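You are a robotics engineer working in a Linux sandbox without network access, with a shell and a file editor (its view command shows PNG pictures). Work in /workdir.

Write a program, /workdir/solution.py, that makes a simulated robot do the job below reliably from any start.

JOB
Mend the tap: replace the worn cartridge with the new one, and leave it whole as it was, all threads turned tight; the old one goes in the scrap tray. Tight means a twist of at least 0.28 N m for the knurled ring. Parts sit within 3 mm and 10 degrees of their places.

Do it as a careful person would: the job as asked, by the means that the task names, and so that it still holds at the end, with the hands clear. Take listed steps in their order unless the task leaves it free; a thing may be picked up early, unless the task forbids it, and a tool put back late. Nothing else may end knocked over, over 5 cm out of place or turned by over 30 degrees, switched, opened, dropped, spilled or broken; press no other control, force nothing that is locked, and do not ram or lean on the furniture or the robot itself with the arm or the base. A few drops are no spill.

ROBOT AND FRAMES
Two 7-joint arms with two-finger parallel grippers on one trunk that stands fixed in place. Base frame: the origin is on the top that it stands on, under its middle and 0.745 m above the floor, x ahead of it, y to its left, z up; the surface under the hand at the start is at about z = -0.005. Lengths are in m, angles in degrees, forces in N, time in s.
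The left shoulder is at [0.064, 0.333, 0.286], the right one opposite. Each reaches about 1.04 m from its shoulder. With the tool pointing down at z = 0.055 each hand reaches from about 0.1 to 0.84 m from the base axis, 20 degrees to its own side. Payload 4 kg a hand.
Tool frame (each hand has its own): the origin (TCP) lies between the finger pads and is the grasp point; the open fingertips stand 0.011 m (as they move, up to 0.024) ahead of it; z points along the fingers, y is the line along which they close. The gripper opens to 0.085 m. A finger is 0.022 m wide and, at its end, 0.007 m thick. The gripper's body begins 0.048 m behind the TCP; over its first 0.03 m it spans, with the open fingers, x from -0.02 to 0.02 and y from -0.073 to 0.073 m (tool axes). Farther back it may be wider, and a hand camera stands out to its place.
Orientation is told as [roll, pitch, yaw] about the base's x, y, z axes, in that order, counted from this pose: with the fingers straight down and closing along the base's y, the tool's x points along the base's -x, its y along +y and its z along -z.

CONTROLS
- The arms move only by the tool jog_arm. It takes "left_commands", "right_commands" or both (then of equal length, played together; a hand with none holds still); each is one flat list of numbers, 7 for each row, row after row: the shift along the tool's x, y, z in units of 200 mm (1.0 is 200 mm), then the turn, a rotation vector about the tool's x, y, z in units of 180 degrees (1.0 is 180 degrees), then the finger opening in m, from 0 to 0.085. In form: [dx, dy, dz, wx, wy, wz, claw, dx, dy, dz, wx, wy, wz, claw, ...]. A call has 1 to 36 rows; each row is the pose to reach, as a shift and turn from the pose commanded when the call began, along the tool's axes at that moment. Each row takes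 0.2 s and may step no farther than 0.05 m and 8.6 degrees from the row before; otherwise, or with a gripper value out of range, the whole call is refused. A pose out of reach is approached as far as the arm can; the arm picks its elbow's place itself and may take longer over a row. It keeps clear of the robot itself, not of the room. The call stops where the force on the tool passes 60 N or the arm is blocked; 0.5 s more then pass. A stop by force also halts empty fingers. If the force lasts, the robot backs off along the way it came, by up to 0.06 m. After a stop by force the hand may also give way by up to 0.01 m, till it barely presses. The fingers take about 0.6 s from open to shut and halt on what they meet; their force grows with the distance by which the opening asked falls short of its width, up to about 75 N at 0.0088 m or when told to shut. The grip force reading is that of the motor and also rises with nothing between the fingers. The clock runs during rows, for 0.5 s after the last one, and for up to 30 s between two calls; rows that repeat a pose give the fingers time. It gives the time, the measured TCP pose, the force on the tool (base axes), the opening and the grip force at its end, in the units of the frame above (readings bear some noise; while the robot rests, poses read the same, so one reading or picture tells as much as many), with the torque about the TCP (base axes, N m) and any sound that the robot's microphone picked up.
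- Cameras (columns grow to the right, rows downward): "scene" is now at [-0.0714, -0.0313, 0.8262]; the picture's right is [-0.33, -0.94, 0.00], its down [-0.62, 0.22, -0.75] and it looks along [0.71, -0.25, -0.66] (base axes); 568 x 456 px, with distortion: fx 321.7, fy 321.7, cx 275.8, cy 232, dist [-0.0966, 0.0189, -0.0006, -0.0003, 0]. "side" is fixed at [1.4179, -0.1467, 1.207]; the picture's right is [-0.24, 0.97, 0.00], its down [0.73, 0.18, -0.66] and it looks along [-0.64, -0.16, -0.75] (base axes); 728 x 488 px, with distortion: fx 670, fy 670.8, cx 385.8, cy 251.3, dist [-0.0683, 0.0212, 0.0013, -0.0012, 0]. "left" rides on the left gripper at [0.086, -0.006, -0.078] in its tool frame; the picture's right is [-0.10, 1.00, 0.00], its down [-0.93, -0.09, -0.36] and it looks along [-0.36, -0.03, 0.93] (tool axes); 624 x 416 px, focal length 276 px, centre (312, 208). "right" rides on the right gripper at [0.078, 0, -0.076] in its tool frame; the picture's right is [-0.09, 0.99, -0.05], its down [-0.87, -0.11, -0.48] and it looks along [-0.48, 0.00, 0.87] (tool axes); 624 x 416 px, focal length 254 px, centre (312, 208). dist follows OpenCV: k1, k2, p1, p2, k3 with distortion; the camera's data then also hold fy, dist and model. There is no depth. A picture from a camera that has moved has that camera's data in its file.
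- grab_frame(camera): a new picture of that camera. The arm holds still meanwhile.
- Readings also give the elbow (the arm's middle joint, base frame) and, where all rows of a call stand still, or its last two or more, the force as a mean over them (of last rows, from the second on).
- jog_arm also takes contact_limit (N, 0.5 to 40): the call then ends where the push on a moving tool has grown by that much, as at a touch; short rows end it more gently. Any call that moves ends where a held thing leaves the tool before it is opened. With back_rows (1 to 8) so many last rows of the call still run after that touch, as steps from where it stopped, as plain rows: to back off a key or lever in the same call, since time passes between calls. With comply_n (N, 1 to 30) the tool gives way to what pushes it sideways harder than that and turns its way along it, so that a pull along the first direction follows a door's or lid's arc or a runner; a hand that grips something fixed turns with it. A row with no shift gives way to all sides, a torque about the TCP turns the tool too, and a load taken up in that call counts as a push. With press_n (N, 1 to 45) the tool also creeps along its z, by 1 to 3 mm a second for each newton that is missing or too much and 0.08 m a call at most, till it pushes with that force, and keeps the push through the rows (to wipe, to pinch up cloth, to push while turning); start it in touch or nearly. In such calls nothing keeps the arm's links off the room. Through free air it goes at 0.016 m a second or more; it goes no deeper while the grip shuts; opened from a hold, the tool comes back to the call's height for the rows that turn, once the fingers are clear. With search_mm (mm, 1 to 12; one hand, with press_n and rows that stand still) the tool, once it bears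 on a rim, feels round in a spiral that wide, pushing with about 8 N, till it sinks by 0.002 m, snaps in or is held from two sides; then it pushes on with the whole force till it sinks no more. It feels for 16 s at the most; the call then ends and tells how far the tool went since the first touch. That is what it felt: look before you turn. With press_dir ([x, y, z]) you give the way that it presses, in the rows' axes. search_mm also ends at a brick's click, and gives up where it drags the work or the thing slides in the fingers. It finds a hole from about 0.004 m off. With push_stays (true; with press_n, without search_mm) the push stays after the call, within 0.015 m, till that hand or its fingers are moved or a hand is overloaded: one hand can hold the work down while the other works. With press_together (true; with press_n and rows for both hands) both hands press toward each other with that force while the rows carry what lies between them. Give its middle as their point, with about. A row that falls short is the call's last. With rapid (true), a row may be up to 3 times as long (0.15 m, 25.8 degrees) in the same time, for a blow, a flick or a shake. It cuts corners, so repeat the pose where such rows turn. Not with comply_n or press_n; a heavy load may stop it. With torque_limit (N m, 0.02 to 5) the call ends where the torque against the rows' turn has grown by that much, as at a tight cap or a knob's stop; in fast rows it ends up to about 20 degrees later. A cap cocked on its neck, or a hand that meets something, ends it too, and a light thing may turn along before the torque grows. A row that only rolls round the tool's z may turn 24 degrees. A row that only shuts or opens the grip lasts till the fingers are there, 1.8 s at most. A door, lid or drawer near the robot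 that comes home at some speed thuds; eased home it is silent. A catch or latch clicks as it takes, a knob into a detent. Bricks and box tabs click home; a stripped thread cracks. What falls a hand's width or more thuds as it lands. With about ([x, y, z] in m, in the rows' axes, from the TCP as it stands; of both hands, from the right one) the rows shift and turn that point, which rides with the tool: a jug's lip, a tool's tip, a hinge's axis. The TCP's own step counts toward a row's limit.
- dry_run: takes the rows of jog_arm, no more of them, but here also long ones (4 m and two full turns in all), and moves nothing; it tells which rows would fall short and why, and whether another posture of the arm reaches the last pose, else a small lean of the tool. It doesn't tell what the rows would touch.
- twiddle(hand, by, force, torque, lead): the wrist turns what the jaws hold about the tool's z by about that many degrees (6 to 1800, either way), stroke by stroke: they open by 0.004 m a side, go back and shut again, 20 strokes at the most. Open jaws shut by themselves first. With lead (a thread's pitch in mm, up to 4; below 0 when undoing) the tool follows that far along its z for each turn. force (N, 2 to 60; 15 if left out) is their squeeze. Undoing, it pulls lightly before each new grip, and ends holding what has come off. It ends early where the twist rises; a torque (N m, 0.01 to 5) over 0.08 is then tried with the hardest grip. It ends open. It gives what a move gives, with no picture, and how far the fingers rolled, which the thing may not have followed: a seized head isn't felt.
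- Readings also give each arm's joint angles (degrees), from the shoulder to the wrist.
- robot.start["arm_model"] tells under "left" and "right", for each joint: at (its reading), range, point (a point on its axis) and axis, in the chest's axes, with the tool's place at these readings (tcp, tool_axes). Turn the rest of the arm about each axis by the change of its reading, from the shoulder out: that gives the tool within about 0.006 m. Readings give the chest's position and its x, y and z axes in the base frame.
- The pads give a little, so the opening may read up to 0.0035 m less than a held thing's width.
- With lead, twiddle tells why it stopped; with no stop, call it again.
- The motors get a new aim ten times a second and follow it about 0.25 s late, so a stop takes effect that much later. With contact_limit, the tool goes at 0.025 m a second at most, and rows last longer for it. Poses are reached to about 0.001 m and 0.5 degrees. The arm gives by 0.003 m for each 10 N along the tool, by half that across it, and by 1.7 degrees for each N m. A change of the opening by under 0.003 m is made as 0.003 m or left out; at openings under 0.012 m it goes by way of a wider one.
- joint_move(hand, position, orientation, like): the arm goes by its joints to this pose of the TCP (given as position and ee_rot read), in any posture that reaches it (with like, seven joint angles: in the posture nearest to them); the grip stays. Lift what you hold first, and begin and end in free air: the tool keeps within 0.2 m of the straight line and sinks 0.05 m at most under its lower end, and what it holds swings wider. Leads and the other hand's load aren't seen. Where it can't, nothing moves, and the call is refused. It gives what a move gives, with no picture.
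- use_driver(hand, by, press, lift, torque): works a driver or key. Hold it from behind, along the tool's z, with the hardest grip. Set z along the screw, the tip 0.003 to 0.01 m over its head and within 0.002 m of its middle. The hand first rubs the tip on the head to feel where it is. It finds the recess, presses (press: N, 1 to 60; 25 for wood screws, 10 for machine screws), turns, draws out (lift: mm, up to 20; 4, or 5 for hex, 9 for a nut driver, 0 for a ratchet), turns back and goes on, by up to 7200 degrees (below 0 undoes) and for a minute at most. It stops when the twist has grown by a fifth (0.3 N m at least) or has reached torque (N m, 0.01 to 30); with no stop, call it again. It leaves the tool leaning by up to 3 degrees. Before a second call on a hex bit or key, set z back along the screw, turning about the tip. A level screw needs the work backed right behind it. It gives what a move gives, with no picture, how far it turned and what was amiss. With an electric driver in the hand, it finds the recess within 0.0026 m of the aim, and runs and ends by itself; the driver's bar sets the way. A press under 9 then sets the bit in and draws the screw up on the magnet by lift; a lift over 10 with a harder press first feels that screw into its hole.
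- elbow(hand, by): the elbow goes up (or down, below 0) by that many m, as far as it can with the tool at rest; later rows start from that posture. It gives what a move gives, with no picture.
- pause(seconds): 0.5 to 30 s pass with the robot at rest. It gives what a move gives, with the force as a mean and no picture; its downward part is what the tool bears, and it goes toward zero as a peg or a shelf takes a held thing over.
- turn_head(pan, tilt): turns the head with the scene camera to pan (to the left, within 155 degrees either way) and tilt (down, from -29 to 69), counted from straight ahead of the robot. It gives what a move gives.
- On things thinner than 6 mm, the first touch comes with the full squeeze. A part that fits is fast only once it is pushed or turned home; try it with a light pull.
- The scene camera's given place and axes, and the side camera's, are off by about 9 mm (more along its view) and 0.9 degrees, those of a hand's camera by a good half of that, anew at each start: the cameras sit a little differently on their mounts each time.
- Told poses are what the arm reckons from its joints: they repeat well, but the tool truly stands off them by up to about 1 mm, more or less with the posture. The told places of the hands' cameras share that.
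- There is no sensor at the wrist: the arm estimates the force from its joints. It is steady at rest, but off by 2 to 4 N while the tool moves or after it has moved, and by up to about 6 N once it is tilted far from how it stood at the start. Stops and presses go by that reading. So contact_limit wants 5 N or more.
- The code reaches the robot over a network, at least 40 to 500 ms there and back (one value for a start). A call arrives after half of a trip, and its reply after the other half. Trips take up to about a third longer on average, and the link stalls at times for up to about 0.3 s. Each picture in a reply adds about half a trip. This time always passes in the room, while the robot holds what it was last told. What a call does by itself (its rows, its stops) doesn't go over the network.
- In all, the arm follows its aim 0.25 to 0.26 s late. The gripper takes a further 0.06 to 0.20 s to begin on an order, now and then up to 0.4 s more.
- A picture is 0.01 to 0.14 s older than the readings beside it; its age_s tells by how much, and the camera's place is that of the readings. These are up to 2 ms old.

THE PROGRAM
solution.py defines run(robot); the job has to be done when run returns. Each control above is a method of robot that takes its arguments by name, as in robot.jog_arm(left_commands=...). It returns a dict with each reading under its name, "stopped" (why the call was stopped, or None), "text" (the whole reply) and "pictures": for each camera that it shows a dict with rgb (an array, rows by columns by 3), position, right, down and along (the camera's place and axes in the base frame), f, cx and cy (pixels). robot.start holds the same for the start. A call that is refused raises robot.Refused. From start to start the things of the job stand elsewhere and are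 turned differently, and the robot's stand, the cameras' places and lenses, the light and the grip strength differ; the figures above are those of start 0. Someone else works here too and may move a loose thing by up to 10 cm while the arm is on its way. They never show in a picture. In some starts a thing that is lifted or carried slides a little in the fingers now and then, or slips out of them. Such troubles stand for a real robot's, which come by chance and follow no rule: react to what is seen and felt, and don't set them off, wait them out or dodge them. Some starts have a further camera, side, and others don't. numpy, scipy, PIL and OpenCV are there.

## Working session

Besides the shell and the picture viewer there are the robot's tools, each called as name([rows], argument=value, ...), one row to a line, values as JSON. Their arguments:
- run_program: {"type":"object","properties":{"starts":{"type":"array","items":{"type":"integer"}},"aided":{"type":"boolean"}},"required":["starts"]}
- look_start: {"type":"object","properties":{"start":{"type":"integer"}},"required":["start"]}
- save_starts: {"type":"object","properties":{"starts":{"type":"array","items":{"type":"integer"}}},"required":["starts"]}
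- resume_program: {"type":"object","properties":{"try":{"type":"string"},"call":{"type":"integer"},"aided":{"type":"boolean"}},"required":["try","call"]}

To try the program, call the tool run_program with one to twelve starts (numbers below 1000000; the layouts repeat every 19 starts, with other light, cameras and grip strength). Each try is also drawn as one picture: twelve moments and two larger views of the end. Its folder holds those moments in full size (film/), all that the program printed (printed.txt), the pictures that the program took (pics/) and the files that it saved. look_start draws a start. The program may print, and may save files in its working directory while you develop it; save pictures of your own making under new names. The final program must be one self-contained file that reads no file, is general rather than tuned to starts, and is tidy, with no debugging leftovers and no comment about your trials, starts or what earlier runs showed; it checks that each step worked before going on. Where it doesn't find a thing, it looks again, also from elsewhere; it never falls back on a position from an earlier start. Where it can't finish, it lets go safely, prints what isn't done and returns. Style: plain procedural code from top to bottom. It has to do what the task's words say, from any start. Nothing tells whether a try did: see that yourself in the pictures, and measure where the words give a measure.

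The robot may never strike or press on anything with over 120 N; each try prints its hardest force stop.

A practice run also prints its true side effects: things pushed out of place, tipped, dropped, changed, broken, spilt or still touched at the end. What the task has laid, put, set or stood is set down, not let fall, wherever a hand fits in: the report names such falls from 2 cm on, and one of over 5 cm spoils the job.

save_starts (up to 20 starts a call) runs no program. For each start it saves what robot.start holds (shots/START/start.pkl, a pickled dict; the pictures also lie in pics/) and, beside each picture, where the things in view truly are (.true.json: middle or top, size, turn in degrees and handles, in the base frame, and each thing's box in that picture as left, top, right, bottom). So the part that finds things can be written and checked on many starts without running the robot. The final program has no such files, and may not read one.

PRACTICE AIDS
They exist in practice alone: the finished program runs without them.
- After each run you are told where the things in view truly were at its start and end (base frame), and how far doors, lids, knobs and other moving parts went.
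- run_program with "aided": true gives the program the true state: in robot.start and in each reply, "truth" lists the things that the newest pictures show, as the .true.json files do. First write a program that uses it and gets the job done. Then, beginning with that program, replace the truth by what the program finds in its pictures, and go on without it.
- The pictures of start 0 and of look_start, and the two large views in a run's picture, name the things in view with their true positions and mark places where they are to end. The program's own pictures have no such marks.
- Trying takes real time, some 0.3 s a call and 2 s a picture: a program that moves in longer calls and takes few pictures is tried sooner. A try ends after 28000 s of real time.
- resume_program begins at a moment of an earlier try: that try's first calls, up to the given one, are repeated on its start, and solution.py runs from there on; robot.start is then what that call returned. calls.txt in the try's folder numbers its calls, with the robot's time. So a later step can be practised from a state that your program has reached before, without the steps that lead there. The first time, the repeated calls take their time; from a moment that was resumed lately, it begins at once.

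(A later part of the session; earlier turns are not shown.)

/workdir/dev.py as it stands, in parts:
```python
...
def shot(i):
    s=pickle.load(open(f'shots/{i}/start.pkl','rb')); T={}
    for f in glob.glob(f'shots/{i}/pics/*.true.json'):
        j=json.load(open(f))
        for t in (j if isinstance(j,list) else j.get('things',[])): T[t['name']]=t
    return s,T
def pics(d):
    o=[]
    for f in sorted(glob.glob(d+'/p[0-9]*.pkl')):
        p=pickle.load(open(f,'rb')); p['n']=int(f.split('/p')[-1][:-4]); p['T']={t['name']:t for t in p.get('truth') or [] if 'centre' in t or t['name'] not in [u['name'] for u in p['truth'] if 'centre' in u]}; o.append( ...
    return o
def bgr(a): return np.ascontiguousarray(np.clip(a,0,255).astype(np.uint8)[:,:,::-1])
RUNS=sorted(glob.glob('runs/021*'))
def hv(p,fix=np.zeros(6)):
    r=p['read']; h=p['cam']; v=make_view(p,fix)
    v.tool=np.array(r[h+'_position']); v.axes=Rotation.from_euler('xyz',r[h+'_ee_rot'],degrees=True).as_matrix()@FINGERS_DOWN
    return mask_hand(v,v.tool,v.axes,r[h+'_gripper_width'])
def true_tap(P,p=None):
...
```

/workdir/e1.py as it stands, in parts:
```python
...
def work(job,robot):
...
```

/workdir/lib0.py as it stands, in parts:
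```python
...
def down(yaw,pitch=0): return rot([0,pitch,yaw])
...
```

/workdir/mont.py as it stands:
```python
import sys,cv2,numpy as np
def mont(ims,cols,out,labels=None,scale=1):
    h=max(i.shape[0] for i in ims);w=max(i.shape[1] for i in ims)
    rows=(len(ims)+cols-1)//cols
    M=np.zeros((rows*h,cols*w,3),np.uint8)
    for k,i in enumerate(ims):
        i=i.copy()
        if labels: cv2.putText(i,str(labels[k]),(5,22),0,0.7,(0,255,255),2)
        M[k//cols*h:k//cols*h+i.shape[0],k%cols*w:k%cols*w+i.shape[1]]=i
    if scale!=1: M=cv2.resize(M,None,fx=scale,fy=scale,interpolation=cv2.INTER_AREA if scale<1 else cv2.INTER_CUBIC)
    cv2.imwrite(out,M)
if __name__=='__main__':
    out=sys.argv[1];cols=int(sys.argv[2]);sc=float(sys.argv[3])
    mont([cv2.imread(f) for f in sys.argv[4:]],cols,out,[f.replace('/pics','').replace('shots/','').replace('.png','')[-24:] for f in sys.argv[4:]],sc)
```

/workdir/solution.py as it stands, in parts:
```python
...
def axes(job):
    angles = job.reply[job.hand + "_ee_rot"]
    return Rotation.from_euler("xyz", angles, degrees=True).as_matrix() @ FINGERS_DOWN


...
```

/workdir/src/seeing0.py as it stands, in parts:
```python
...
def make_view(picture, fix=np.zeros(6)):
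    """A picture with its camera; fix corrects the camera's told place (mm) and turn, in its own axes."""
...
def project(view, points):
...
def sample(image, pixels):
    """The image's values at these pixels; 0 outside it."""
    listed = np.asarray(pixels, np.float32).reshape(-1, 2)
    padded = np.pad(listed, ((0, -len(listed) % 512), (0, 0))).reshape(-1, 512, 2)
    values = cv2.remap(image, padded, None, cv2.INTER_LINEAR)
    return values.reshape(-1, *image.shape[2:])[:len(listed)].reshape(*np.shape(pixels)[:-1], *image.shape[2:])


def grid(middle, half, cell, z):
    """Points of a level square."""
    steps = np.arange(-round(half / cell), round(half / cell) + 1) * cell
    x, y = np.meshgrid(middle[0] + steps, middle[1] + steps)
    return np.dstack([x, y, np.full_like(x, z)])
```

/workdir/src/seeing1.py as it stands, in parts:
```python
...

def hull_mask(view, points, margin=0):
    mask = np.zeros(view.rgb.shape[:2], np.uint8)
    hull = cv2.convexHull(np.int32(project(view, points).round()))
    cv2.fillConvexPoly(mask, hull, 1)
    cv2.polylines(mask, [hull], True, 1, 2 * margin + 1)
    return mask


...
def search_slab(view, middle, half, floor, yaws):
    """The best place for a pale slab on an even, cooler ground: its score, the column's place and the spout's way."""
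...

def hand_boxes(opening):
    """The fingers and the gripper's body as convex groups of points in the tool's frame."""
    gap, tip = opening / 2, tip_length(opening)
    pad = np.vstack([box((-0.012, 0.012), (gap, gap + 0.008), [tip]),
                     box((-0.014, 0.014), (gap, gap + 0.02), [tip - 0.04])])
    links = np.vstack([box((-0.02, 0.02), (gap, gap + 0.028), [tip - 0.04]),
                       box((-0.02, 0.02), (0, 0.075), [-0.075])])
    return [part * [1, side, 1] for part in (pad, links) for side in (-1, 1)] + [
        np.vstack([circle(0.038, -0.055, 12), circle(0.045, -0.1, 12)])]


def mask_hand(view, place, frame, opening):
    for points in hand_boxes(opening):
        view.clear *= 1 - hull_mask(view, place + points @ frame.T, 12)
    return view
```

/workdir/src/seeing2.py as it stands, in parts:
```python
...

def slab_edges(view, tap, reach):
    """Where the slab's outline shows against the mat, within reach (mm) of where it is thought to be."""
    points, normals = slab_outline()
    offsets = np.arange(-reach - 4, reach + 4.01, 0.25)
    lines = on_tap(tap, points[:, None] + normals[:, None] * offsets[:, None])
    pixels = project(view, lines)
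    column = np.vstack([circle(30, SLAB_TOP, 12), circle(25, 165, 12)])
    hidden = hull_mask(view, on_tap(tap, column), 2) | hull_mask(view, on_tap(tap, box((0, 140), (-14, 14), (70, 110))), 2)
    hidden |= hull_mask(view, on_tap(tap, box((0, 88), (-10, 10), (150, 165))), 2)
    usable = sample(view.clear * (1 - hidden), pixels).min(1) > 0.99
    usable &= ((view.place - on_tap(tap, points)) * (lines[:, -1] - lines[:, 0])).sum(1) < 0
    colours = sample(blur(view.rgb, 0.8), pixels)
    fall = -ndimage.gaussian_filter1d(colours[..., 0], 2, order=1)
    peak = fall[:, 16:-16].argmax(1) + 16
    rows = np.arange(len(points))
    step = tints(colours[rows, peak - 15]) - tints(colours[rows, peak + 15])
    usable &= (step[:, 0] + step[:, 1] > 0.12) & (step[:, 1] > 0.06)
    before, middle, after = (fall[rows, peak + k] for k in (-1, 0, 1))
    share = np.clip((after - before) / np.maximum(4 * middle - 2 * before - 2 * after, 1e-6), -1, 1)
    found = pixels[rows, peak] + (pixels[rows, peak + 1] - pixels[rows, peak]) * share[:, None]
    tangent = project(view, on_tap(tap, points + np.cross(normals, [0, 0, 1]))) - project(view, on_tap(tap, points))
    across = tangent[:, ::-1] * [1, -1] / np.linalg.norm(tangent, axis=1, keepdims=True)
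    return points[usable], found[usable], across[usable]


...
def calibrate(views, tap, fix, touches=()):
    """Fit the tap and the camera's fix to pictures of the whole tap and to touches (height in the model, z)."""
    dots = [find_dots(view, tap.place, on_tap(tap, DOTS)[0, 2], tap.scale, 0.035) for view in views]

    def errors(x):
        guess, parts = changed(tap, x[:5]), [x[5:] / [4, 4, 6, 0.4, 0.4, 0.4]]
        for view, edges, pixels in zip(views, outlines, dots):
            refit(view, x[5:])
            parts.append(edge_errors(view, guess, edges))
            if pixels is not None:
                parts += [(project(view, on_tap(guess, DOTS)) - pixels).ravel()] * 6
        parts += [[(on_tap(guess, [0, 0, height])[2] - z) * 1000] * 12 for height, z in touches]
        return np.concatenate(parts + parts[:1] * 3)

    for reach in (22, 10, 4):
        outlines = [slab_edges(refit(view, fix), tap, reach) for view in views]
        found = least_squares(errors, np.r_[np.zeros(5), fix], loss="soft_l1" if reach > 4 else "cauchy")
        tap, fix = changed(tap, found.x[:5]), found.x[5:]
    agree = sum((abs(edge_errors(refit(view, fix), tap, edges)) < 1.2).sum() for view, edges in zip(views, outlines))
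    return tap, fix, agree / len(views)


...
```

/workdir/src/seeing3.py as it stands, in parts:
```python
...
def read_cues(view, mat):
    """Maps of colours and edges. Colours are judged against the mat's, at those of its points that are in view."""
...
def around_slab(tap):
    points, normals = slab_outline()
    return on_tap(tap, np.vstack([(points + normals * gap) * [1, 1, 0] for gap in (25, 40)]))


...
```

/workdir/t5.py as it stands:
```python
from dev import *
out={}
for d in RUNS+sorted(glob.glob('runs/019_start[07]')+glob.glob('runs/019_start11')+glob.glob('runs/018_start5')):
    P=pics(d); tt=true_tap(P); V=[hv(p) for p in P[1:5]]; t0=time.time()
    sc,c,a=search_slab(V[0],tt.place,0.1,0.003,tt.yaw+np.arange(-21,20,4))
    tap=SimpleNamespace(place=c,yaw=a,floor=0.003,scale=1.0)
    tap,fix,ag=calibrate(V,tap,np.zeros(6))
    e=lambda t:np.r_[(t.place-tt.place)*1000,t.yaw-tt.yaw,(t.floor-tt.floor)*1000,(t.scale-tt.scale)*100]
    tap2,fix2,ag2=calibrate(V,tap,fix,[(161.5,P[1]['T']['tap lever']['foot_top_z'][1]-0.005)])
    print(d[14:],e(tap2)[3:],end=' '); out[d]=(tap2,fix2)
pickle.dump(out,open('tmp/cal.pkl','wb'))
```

```bash
cd /workdir && mkdir -p old && cp -r src old/src_v1 && cat > src/motion.py <<'E'
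"""Mend a mixer tap: take off its lever, dome and ring, swap the cartridge, and put it together again.

Lengths are in m, except for the models of the things, which are in mm and are scaled to what the camera sees.
A thing's own frame has u along the spout (or its handle or rib), v to the left of that, and z up from its foot.
"""
from itertools import combinations
from types import SimpleNamespace

import cv2
import numpy as np
from scipy import ndimage
from scipy.optimize import least_squares
from scipy.spatial import cKDTree
from scipy.spatial.transform import Rotation

FINGERS_DOWN = np.diag([-1.0, 1.0, -1.0])
UPRIGHT = np.zeros(3)
WRIST_TO_TCP = 0.31
WRIST_REACH = 0.705
SHUT, WIDE = 0.0, 0.085
CLEAR_OF_ROOM = 0.45        # height at which a hand passes over everything on the bench
CLEAR_OF_TAP = 0.225        # height above the mat at which a hand and its load pass over the tap

SLAB_BACK, SLAB_FRONT, SLAB_SIDE, SLAB_TOP = -49.5, 109.5, 99.4, 28.3
DOTS = np.array([[8.0, -4.8, 161.8], [8.0, 4.8, 161.8]])
PITCH = 0.0015
STROKE = 176
TIGHT = 0.5                 # N m; well over the twist asked for, since the reading is coarse

# size: outer diameter; width: between the pads; grip: of the fingertips above the foot; seat: of the foot on the tap;
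# travel: how far it is lifted to come free; period: the turn after which the fingers fit it again.
PARTS = {
    "lever": SimpleNamespace(size=41, height=23.5, width=41, grip=3, seat=138, travel=21, period=180),
    "dome": SimpleNamespace(size=48, height=20, width=48, grip=3.5, seat=115, travel=21, period=15),
    "ring": SimpleNamespace(size=41, height=17.5, width=40, grip=8.5, seat=110, travel=29, period=15),
    "worn cartridge": SimpleNamespace(size=35, height=72, width=24, grip=40, seat=78.5, travel=45, period=15),
    "new cartridge": SimpleNamespace(size=35, height=72, width=9, grip=57, seat=78.5, travel=45, period=90),
}


class Trouble(Exception):
    """A step did not work."""


# ---------------------------------------------------------------- geometry

def heading(degrees):
    return np.array([np.cos(np.radians(degrees)), np.sin(np.radians(degrees))])


def bearing(vector):
    return np.degrees(np.arctan2(vector[1], vector[0]))


def wrap(angle, period=360.0):
    return (angle + period / 2) % period - period / 2


def at(xy, z):
    return np.array([xy[0], xy[1], z])


def apart(first, second):
    """The level distance between places."""
    return np.linalg.norm(np.asarray(first)[..., :2] - np.asarray(second)[..., :2], axis=-1)


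def turn(vector):
    return Rotation.from_rotvec(vector, degrees=True).as_matrix()


def twist_between(first, second):
    return Rotation.from_matrix(first.T @ second).as_rotvec(degrees=True)


def between(first, second, share):
    return first[0] + (second[0] - first[0]) * share, first[1] @ turn(twist_between(first[1], second[1]) * share)


def tool_axes(yaw, lean=UPRIGHT):
    """The fingers down, turned by yaw and then leant by a level rotation vector."""
    return turn(lean) @ turn([0, 0, yaw]) @ FINGERS_DOWN


def lean_toward(way, degrees):
    """The lean that makes the fingers point a little along a level way."""
    return at(heading(way - 90), 0) * degrees


def box(u, v, z):
    return np.array([(a, b, c) for a in u for b in v for c in z], float)


def circle(radius, z, count=12):
    return np.array([at(radius * heading(a), z) for a in np.arange(count) * 360 / count])


def grid(middle, half, cell, z):
    """Points of a level square."""
    steps = np.arange(-round(half / cell), round(half / cell) + 1) * cell
    x, y = np.meshgrid(middle[0] + steps, middle[1] + steps)
    return np.dstack([x, y, np.full_like(x, z)])


def placed(points, xy, z, yaw, scale):
    """Points of a model in the base frame."""
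    return at(xy, z) + np.asarray(points, float) * scale / 1000 @ turn([0, 0, yaw]).T


def on_tap(tap, points):
    return placed(points, tap.place, tap.floor, tap.yaw, tap.scale)


def level(tap, height):
    return tap.floor + height * tap.scale / 1000


def tip_length(opening):
    """How far the fingertips stand ahead of the TCP; they swing on links as they shut."""
    return np.sqrt(0.05715 ** 2 - (opening / 2 - 0.0049) ** 2) - 0.0325


def hand_hulls(opening):
    """The fingers and the gripper's body as convex groups of points in the tool's frame."""
    gap, tip = opening / 2, tip_length(opening)
    pad = np.vstack([box((-0.011, 0.011), (gap, gap + 0.008), [tip]),
                     box((-0.014, 0.014), (gap, gap + 0.02), [tip - 0.04])])
    links = np.vstack([box((-0.02, 0.02), (gap, gap + 0.028), [tip - 0.04]),
                       box((-0.02, 0.02), (0, 0.07), [-0.075])])
    body = np.vstack([circle(0.038, -0.055), circle(0.045, -0.14)])
    return [hull * [1, side, 1] for hull in (pad, links) for side in (-1, 1)] + [body]


def hand_points(opening):
    """Points all over the hand, its camera and its wrist, in the tool's frame."""
    hulls = hand_hulls(opening) + [box((0.05, 0.105), (-0.05, 0.05), (-0.065, -0.11)),
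                                   np.vstack([circle(0.046, -0.14), circle(0.046, -0.3)])]
    points = [np.linspace(a, b, 7) for hull in hulls for a, b in combinations(hull, 2)]
    return np.unique(np.round(np.vstack(points) / 0.004), axis=0) * 0.004


# ---------------------------------------------------------------- moving an arm

def make_arm(robot, hand):
    arm = SimpleNamespace(robot=robot, hand=hand, model=robot.start["arm_model"][hand], reply=robot.start,
                          side=1 if hand == "left" else -1, opening=WIDE, held=None)
    arm.aim = pose(arm)
    return arm


def ask(arm, control, **arguments):
    """Use a control of the robot and keep its readings."""
    try:
        arm.reply = getattr(arm.robot, control)(**arguments)
    except arm.robot.Refused as refusal:
        raise Trouble(f"the robot refused a move ({refusal})") from None
    return arm.reply


def position(arm):
    return np.array(arm.reply[arm.hand + "_position"])


def pose(arm):
    angles = arm.reply[arm.hand + "_ee_rot"]
    return position(arm), Rotation.from_euler("xyz", angles, degrees=True).as_matrix() @ FINGERS_DOWN


def push(arm):
    """How hard the tool presses down; below 0 it pulls up."""
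    return arm.reply[arm.hand + "_contact_force"][2]


def width(arm):
    return arm.reply[arm.hand + "_gripper_width"]


def yaw_and_lean(arm):
    now = arm.aim[1]
    normal = np.cross([0, 0, -1.0], now[:, 2])
    size = np.linalg.norm(normal)
    lean = normal / max(size, 1e-9) * np.degrees(np.arctan2(size, -now[2, 2]))
    return bearing(-(turn(-lean) @ now)[:, 0]), lean


def shoulder(arm):
    return np.array(arm.reply["chest position"]) + at(arm.model["point"][0], arm.model["point"][1][2])


def outward(arm, place):
    return bearing(np.asarray(place)[:2] - shoulder(arm)[:2])


def wrist_angle(arm, place, yaw):
    """How far from the middle of its travel the wrist stands with the tool at this place and yaw."""
    return wrap(yaw - outward(arm, place) - 180)


def wrist_yaw(arm, place, angle=0.0):
    return outward(arm, place) + 180 + angle


def lean_to_reach(arm, place, yaw=0.0, point=(0, 0, 0), lean=UPRIGHT):
    """A lean, as near as may be to the given one, with which a point of the tool comfortably reaches a place."""
    for angle in sorted(np.arange(-40, 60, 0.5), key=abs):
        tried = lean + lean_toward(outward(arm, place), angle)
        wrist = place - tool_axes(yaw, tried) @ np.add(point, [0, 0, WRIST_TO_TCP]) - shoulder(arm)
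        if np.hypot(*wrist[:2]) > 0.255 + 0.28 * wrist[2] and np.linalg.norm(wrist) < WRIST_REACH:
            return tried
    raise Trouble("a place is out of reach")


def miss(arm, wanted):
    """How far the tool stands off a pose, in mm and in degrees."""
    place, frame = pose(arm)
    return np.linalg.norm(place - wanted[0]) * 1000, np.linalg.norm(twist_between(frame, wanted[1]))


def jog(arm, poses, **options):
    """Play rows through these poses and tell why they were stopped. arm.aim follows the pose last commanded."""
    place, frame = arm.aim
    numbers = []
    for p, r in poses:
        numbers += [*(frame.T @ (p - place) / 0.2), *(twist_between(frame, r) / 180), arm.opening]
    options[arm.hand + "_commands"] = [float(n) for n in numbers]
    reply = ask(arm, "jog_arm", **options)
    if "out of reach" in reply["text"] or "now the measured one" in reply["text"]:
        arm.aim = pose(arm)
    elif reply["stopped"]:
        line = [between(a, b, s) for a, b in zip([arm.aim] + poses, poses) for s in np.linspace(0, 1, 20)]
        arm.aim = min(line, key=lambda passed: np.hypot(*miss(arm, passed)))
    else:
        arm.aim = poses[-1]
    if arm.held and width(arm) < arm.held - 0.004:
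        arm.held = None
        raise Trouble("a part slipped out of the fingers")
    return reply["stopped"]


def stand(arm, rows=1, **options):
    return jog(arm, [arm.aim] * rows, **options)


def grip(arm, opening):
    arm.opening, arm.held = min(opening, WIDE), None
    stand(arm)
    return width(arm)


def shift(arm, rise, step, **options):
    """Go straight up or down."""
    count = int(np.clip(np.ceil(abs(rise) / step), 1, 36))
    return jog(arm, [(arm.aim[0] + [0, 0, rise * (i + 1) / count], arm.aim[1]) for i in range(count)], **options)


def roll(arm, degrees, step=12, lead=0.0, **options):
    """Turn about the tool's own axis, clockwise from above, sinking by lead for each full turn."""
    place, frame = arm.aim
    angles = np.linspace(0, degrees, int(np.ceil(abs(degrees) / step)) + 1)[1:]
    return jog(arm, [(place - [0, 0, lead * a / 360], frame @ turn([0, 0, a])) for a in angles], **options)


def raise_elbow(arm):
    """Bring the elbow back up when it has wandered to one side."""
    wrist = arm.aim[0] - WRIST_TO_TCP * arm.aim[1][:, 2]
    aside = (arm.reply[arm.hand + "_elbow"] - shoulder(arm))[:2] @ heading(outward(arm, wrist) + 90)
    if abs(aside) > 0.22 - 0.2 * apart(wrist, shoulder(arm)):
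        ask(arm, "elbow", hand=arm.hand, by=0.3)
        arm.aim = pose(arm)


def move(arm, place, yaw=None, lean=None, step=0.03, rest=0):
    """Go straight through free air, turning the way that keeps the wrist off its stops."""
    start = arm.aim[0]
    start_yaw, start_lean = yaw_and_lean(arm)
    lean = lean_to_reach(arm, place) if lean is None else lean
    by_joint = wrist_yaw(arm, start, -arm.side * arm.reply[arm.hand + "_joint angles"][6])
    start_yaw = by_joint + wrap(start_yaw - by_joint)
    kept = np.clip(start_yaw - wrist_yaw(arm, place), -160, 160)
    yaw = wrist_yaw(arm, place, kept if yaw is None else wrist_angle(arm, place, yaw))
    angle = abs(yaw - start_yaw) + np.linalg.norm(lean - start_lean)
    count = int(max(1, np.ceil(np.linalg.norm(place - start) / step), np.ceil(angle / 7.5)))
    poses = [(start + (place - start) * s,
              tool_axes(start_yaw + (yaw - start_yaw) * s, start_lean + (lean - start_lean) * s))
             for s in np.minimum(np.arange(1, count + rest + 1) / count, 1)]
    for first in range(0, len(poses), 18):
        leg = poses[first:first + 18]
        if jog(arm, leg):
            raise Trouble("the arm was " + arm.reply["stopped"])
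        off, askew = miss(arm, leg[-1])
        arm.aim = between(arm.aim, pose(arm), 1.0 if off > 2 or askew > 1.2 else 0.1)
        if off > 15 or askew > 5:
            raise Trouble("the arm fell short of a pose")


def move_exactly(arm, place, yaw, lean=UPRIGHT):
    for _ in range(3):
        move(arm, place, yaw, lean, step=0.02, rest=3)
        off, askew = miss(arm, (place, tool_axes(yaw, lean)))
        if off < 0.5 and askew < 0.4:
            return
        arm.aim = between(arm.aim, pose(arm), 0.7)


def swing(arm, way):
    """Swing the hand, high above the bench, till it stands this way from the shoulder with the elbow up."""
    move(arm, at(position(arm), CLEAR_OF_ROOM))
    begin = outward(arm, position(arm))
    for angle in np.linspace(begin, way, int(abs(way - begin) / 45) + 2)[1:]:
        place = at(shoulder(arm)[:2] + 0.45 * heading(angle), CLEAR_OF_ROOM)
        ask(arm, "joint_move", hand=arm.hand, position=place.tolist(), orientation=[0, 0, float(wrap(angle + 180))],
            like=[float(-arm.side * angle), 20, 0, 55, 0, 105, 0])
        arm.aim = pose(arm)
        if arm.reply["stopped"]:
            raise Trouble("the arm was " + arm.reply["stopped"])


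def touch_down(arm, lowest):
    """Sink gently till something is met, and tell whether it was."""
    for _ in range(5):
        free = push(arm)
        if arm.aim[0][2] < lowest + 0.001 or not shift(arm, lowest - arm.aim[0][2], 0.0025, contact_limit=6):
            return push(arm) - free > 3 and position(arm)[2] > lowest + 0.001
        met = position(arm)[2]
        shift(arm, -0.0025, 0.0025)
        if position(arm)[2] > met - 0.0012:
            return True
    return True


def press(arm, newtons):
    """Lean on what the tool touches, through the arm's own give."""
    for _ in range(10):
        missing = newtons - push(arm)
        if missing < 2.5 or shift(arm, -min(missing / 2600, 0.009), 0.002):
            break


def ease(arm):
    """Take the push or pull off, leaving the tool where it is."""
    shift(arm, position(arm)[2] - arm.aim[0][2], 0.005)


def pull(arm, height, newtons):
    """Rise slowly to a height, pulling no harder than this, and tell whether that was enough."""
    for _ in range(3):
        if not shift(arm, height - arm.aim[0][2], 0.00125, contact_limit=newtons):
            return True
        ease(arm)
    return False
E
python3 - <<'E'
import re
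s0=open('/workdir/src/seeing0.py').read()
s0=s0[:s0.index('\n\ndef grid')]
s1=open('/workdir/src/seeing1.py').read()
def cut(s,name): return re.sub(r'\n\ndef '+name+r'\(.*?(?=\n\n(def |# ---)|\Z)','',s,flags=re.S)
for n in('placed','box','circle','hand_boxes','mask_hand'): s1=cut(s1,n)
s1=re.sub(r'SLAB_BACK, SLAB_FRONT, SLAB_SIDE, SLAB_TOP = .*\nDOTS = .*\n\n\n','',s1)
s1=s1.replace('''def hull_mask(view, points, margin=0):
    mask = np.zeros(view.rgb.shape[:2], np.uint8)
    hull = cv2.convexHull(np.int32(project(view, points).round()))
    cv2.fillConvexPoly(mask, hull, 1)
    cv2.polylines(mask, [hull], True, 1, 2 * margin + 1)
    return mask
''','''def clear_of(view, hulls, margin):
    """Which pixels are still clear once these convex groups of points, and a margin round them, are hidden."""
    clear = view.clear.copy()
    for points in hulls:
        outline = cv2.convexHull(np.int32(project(view, points).round()))
        cv2.fillConvexPoly(clear, outline, 0)
        cv2.polylines(clear, [outline], True, 0, 2 * margin + 1)
    return clear
''')
s2=cut(open('/workdir/src/seeing2.py').read(),'on_tap')
s2=re.sub(r'    column = np.vstack.*?\.min\(1\) > 0.99\n','    usable = sample(clear_of(view, tap_hulls(tap), 2), pixels).min(1) > 0.99\n',s2,flags=re.S)
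s2=s2.replace('\n\ndef slab_edges','''

def tap_hulls(tap):
    """The column, the spout and the lever's handle."""
    column = np.vstack([circle(30, SLAB_TOP), circle(25, 165)])
    return [on_tap(tap, hull) for hull in (column, box((0, 140), (-14, 14), (70, 110)),
                                           box((0, 88), (-10, 10), (150, 165)))]


def slab_edges''').replace('on_tap(tap, DOTS)[0, 2]','level(tap, DOTS[0, 2])').replace('on_tap(guess, [0, 0, height])[2]','level(guess, height)')
for n,s in(('0',s0),('1',s1),('2',s2)): open(f'/workdir/src/seeing{n}.py','w').write(s)
d=open('/workdir/dev.py').read()
d=d.replace("    return mask_hand(v,v.tool,v.axes,r[h+'_gripper_width'])","    v.clear=clear_of(v,[v.tool+h_@v.axes.T for h_ in hand_hulls(r[h+'_gripper_width'])],12); return v")
open('/workdir/dev.py','w').write(d)
E
cat src/seeing1.py | head -30; python3 t5.py; python3 - <<'E'
import os; os.chdir('/workdir')
exec(open('dev.py').read())
s,T=shot(18); c=np.array(T['chrome dome']['centre'][:2]); a=T['chrome dome']['yaw']-90
v=make_view(s['pictures']['scene']); sc,c2,a2=search_slab(v,c,0.05,0.003,a+np.arange(-13,12,10)); tap=SimpleNamespace(place=c2,yaw=a2,floor=0.003,scale=1.0); read_cues(v,around_slab(tap))
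P=pics(RUNS[0]); w=hv(P[1])
mont([bgr(v.rgb),bgr(np.dstack([v.cues['red']*255]*3)),bgr(w.rgb*(0.4+0.6*w.clear[...,None]))],3,'tmp/m.png',None,0.7)
E
```

```text
def tints(rgb):
    """Brightness, redness and blueness on a log scale, so that shade and a colour cast only shift them."""
    r, g, b = np.moveaxis(np.log(rgb + 8), -1, 0)
    return np.stack([g, r - (g + b) / 2, b - g], -1)


def blur(image, sigma):
    return cv2.GaussianBlur(image, (0, 0), sigma)


def clear_of(view, hulls, margin):
    """Which pixels are still clear once these convex groups of points, and a margin round them, are hidden."""
    clear = view.clear.copy()
    for points in hulls:
        outline = cv2.convexHull(np.int32(project(view, points).round()))
        cv2.fillConvexPoly(clear, outline, 0)
        cv2.polylines(clear, [outline], True, 0, 2 * margin + 1)
    return clear


# ---------------------------------------------------------------- finding the tap

def search_slab(view, middle, half, floor, yaws):
    """The best place for a pale slab on an even, cooler ground: its score, the column's place and the spout's way."""
    cell, best = 0.005, (-np.inf, None, None)
    image = np.dstack([tints(blur(view.rgb, 0.8)), view.clear])
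    square = grid([0, 0], half + 0.12, cell, 0) * 1000
    long, wide = round((SLAB_FRONT - SLAB_BACK) / 2000 / cell), round(SLAB_SIDE / 1000 / cell)
1 [-0.46  0.37] 10 [ 0.18 -0.07] 12 [-1.24  0.58] 13 [-0.65  0.01] 16 [ 0.28 -0.15] 18 [-0.65  0.18] 19 [-0.82  0.46] 3 [-0.68  0.49] 4 [-1.15  0.41] 6 [-0.79  0.34] 8 [-1.27  0.43] 9 [0.17 0.05] 5 [-0.99  0.3 ] 0 [ 0.27 -0.19] 11 [-0.03  0.37] 7 [-0.74  0.29] 
```

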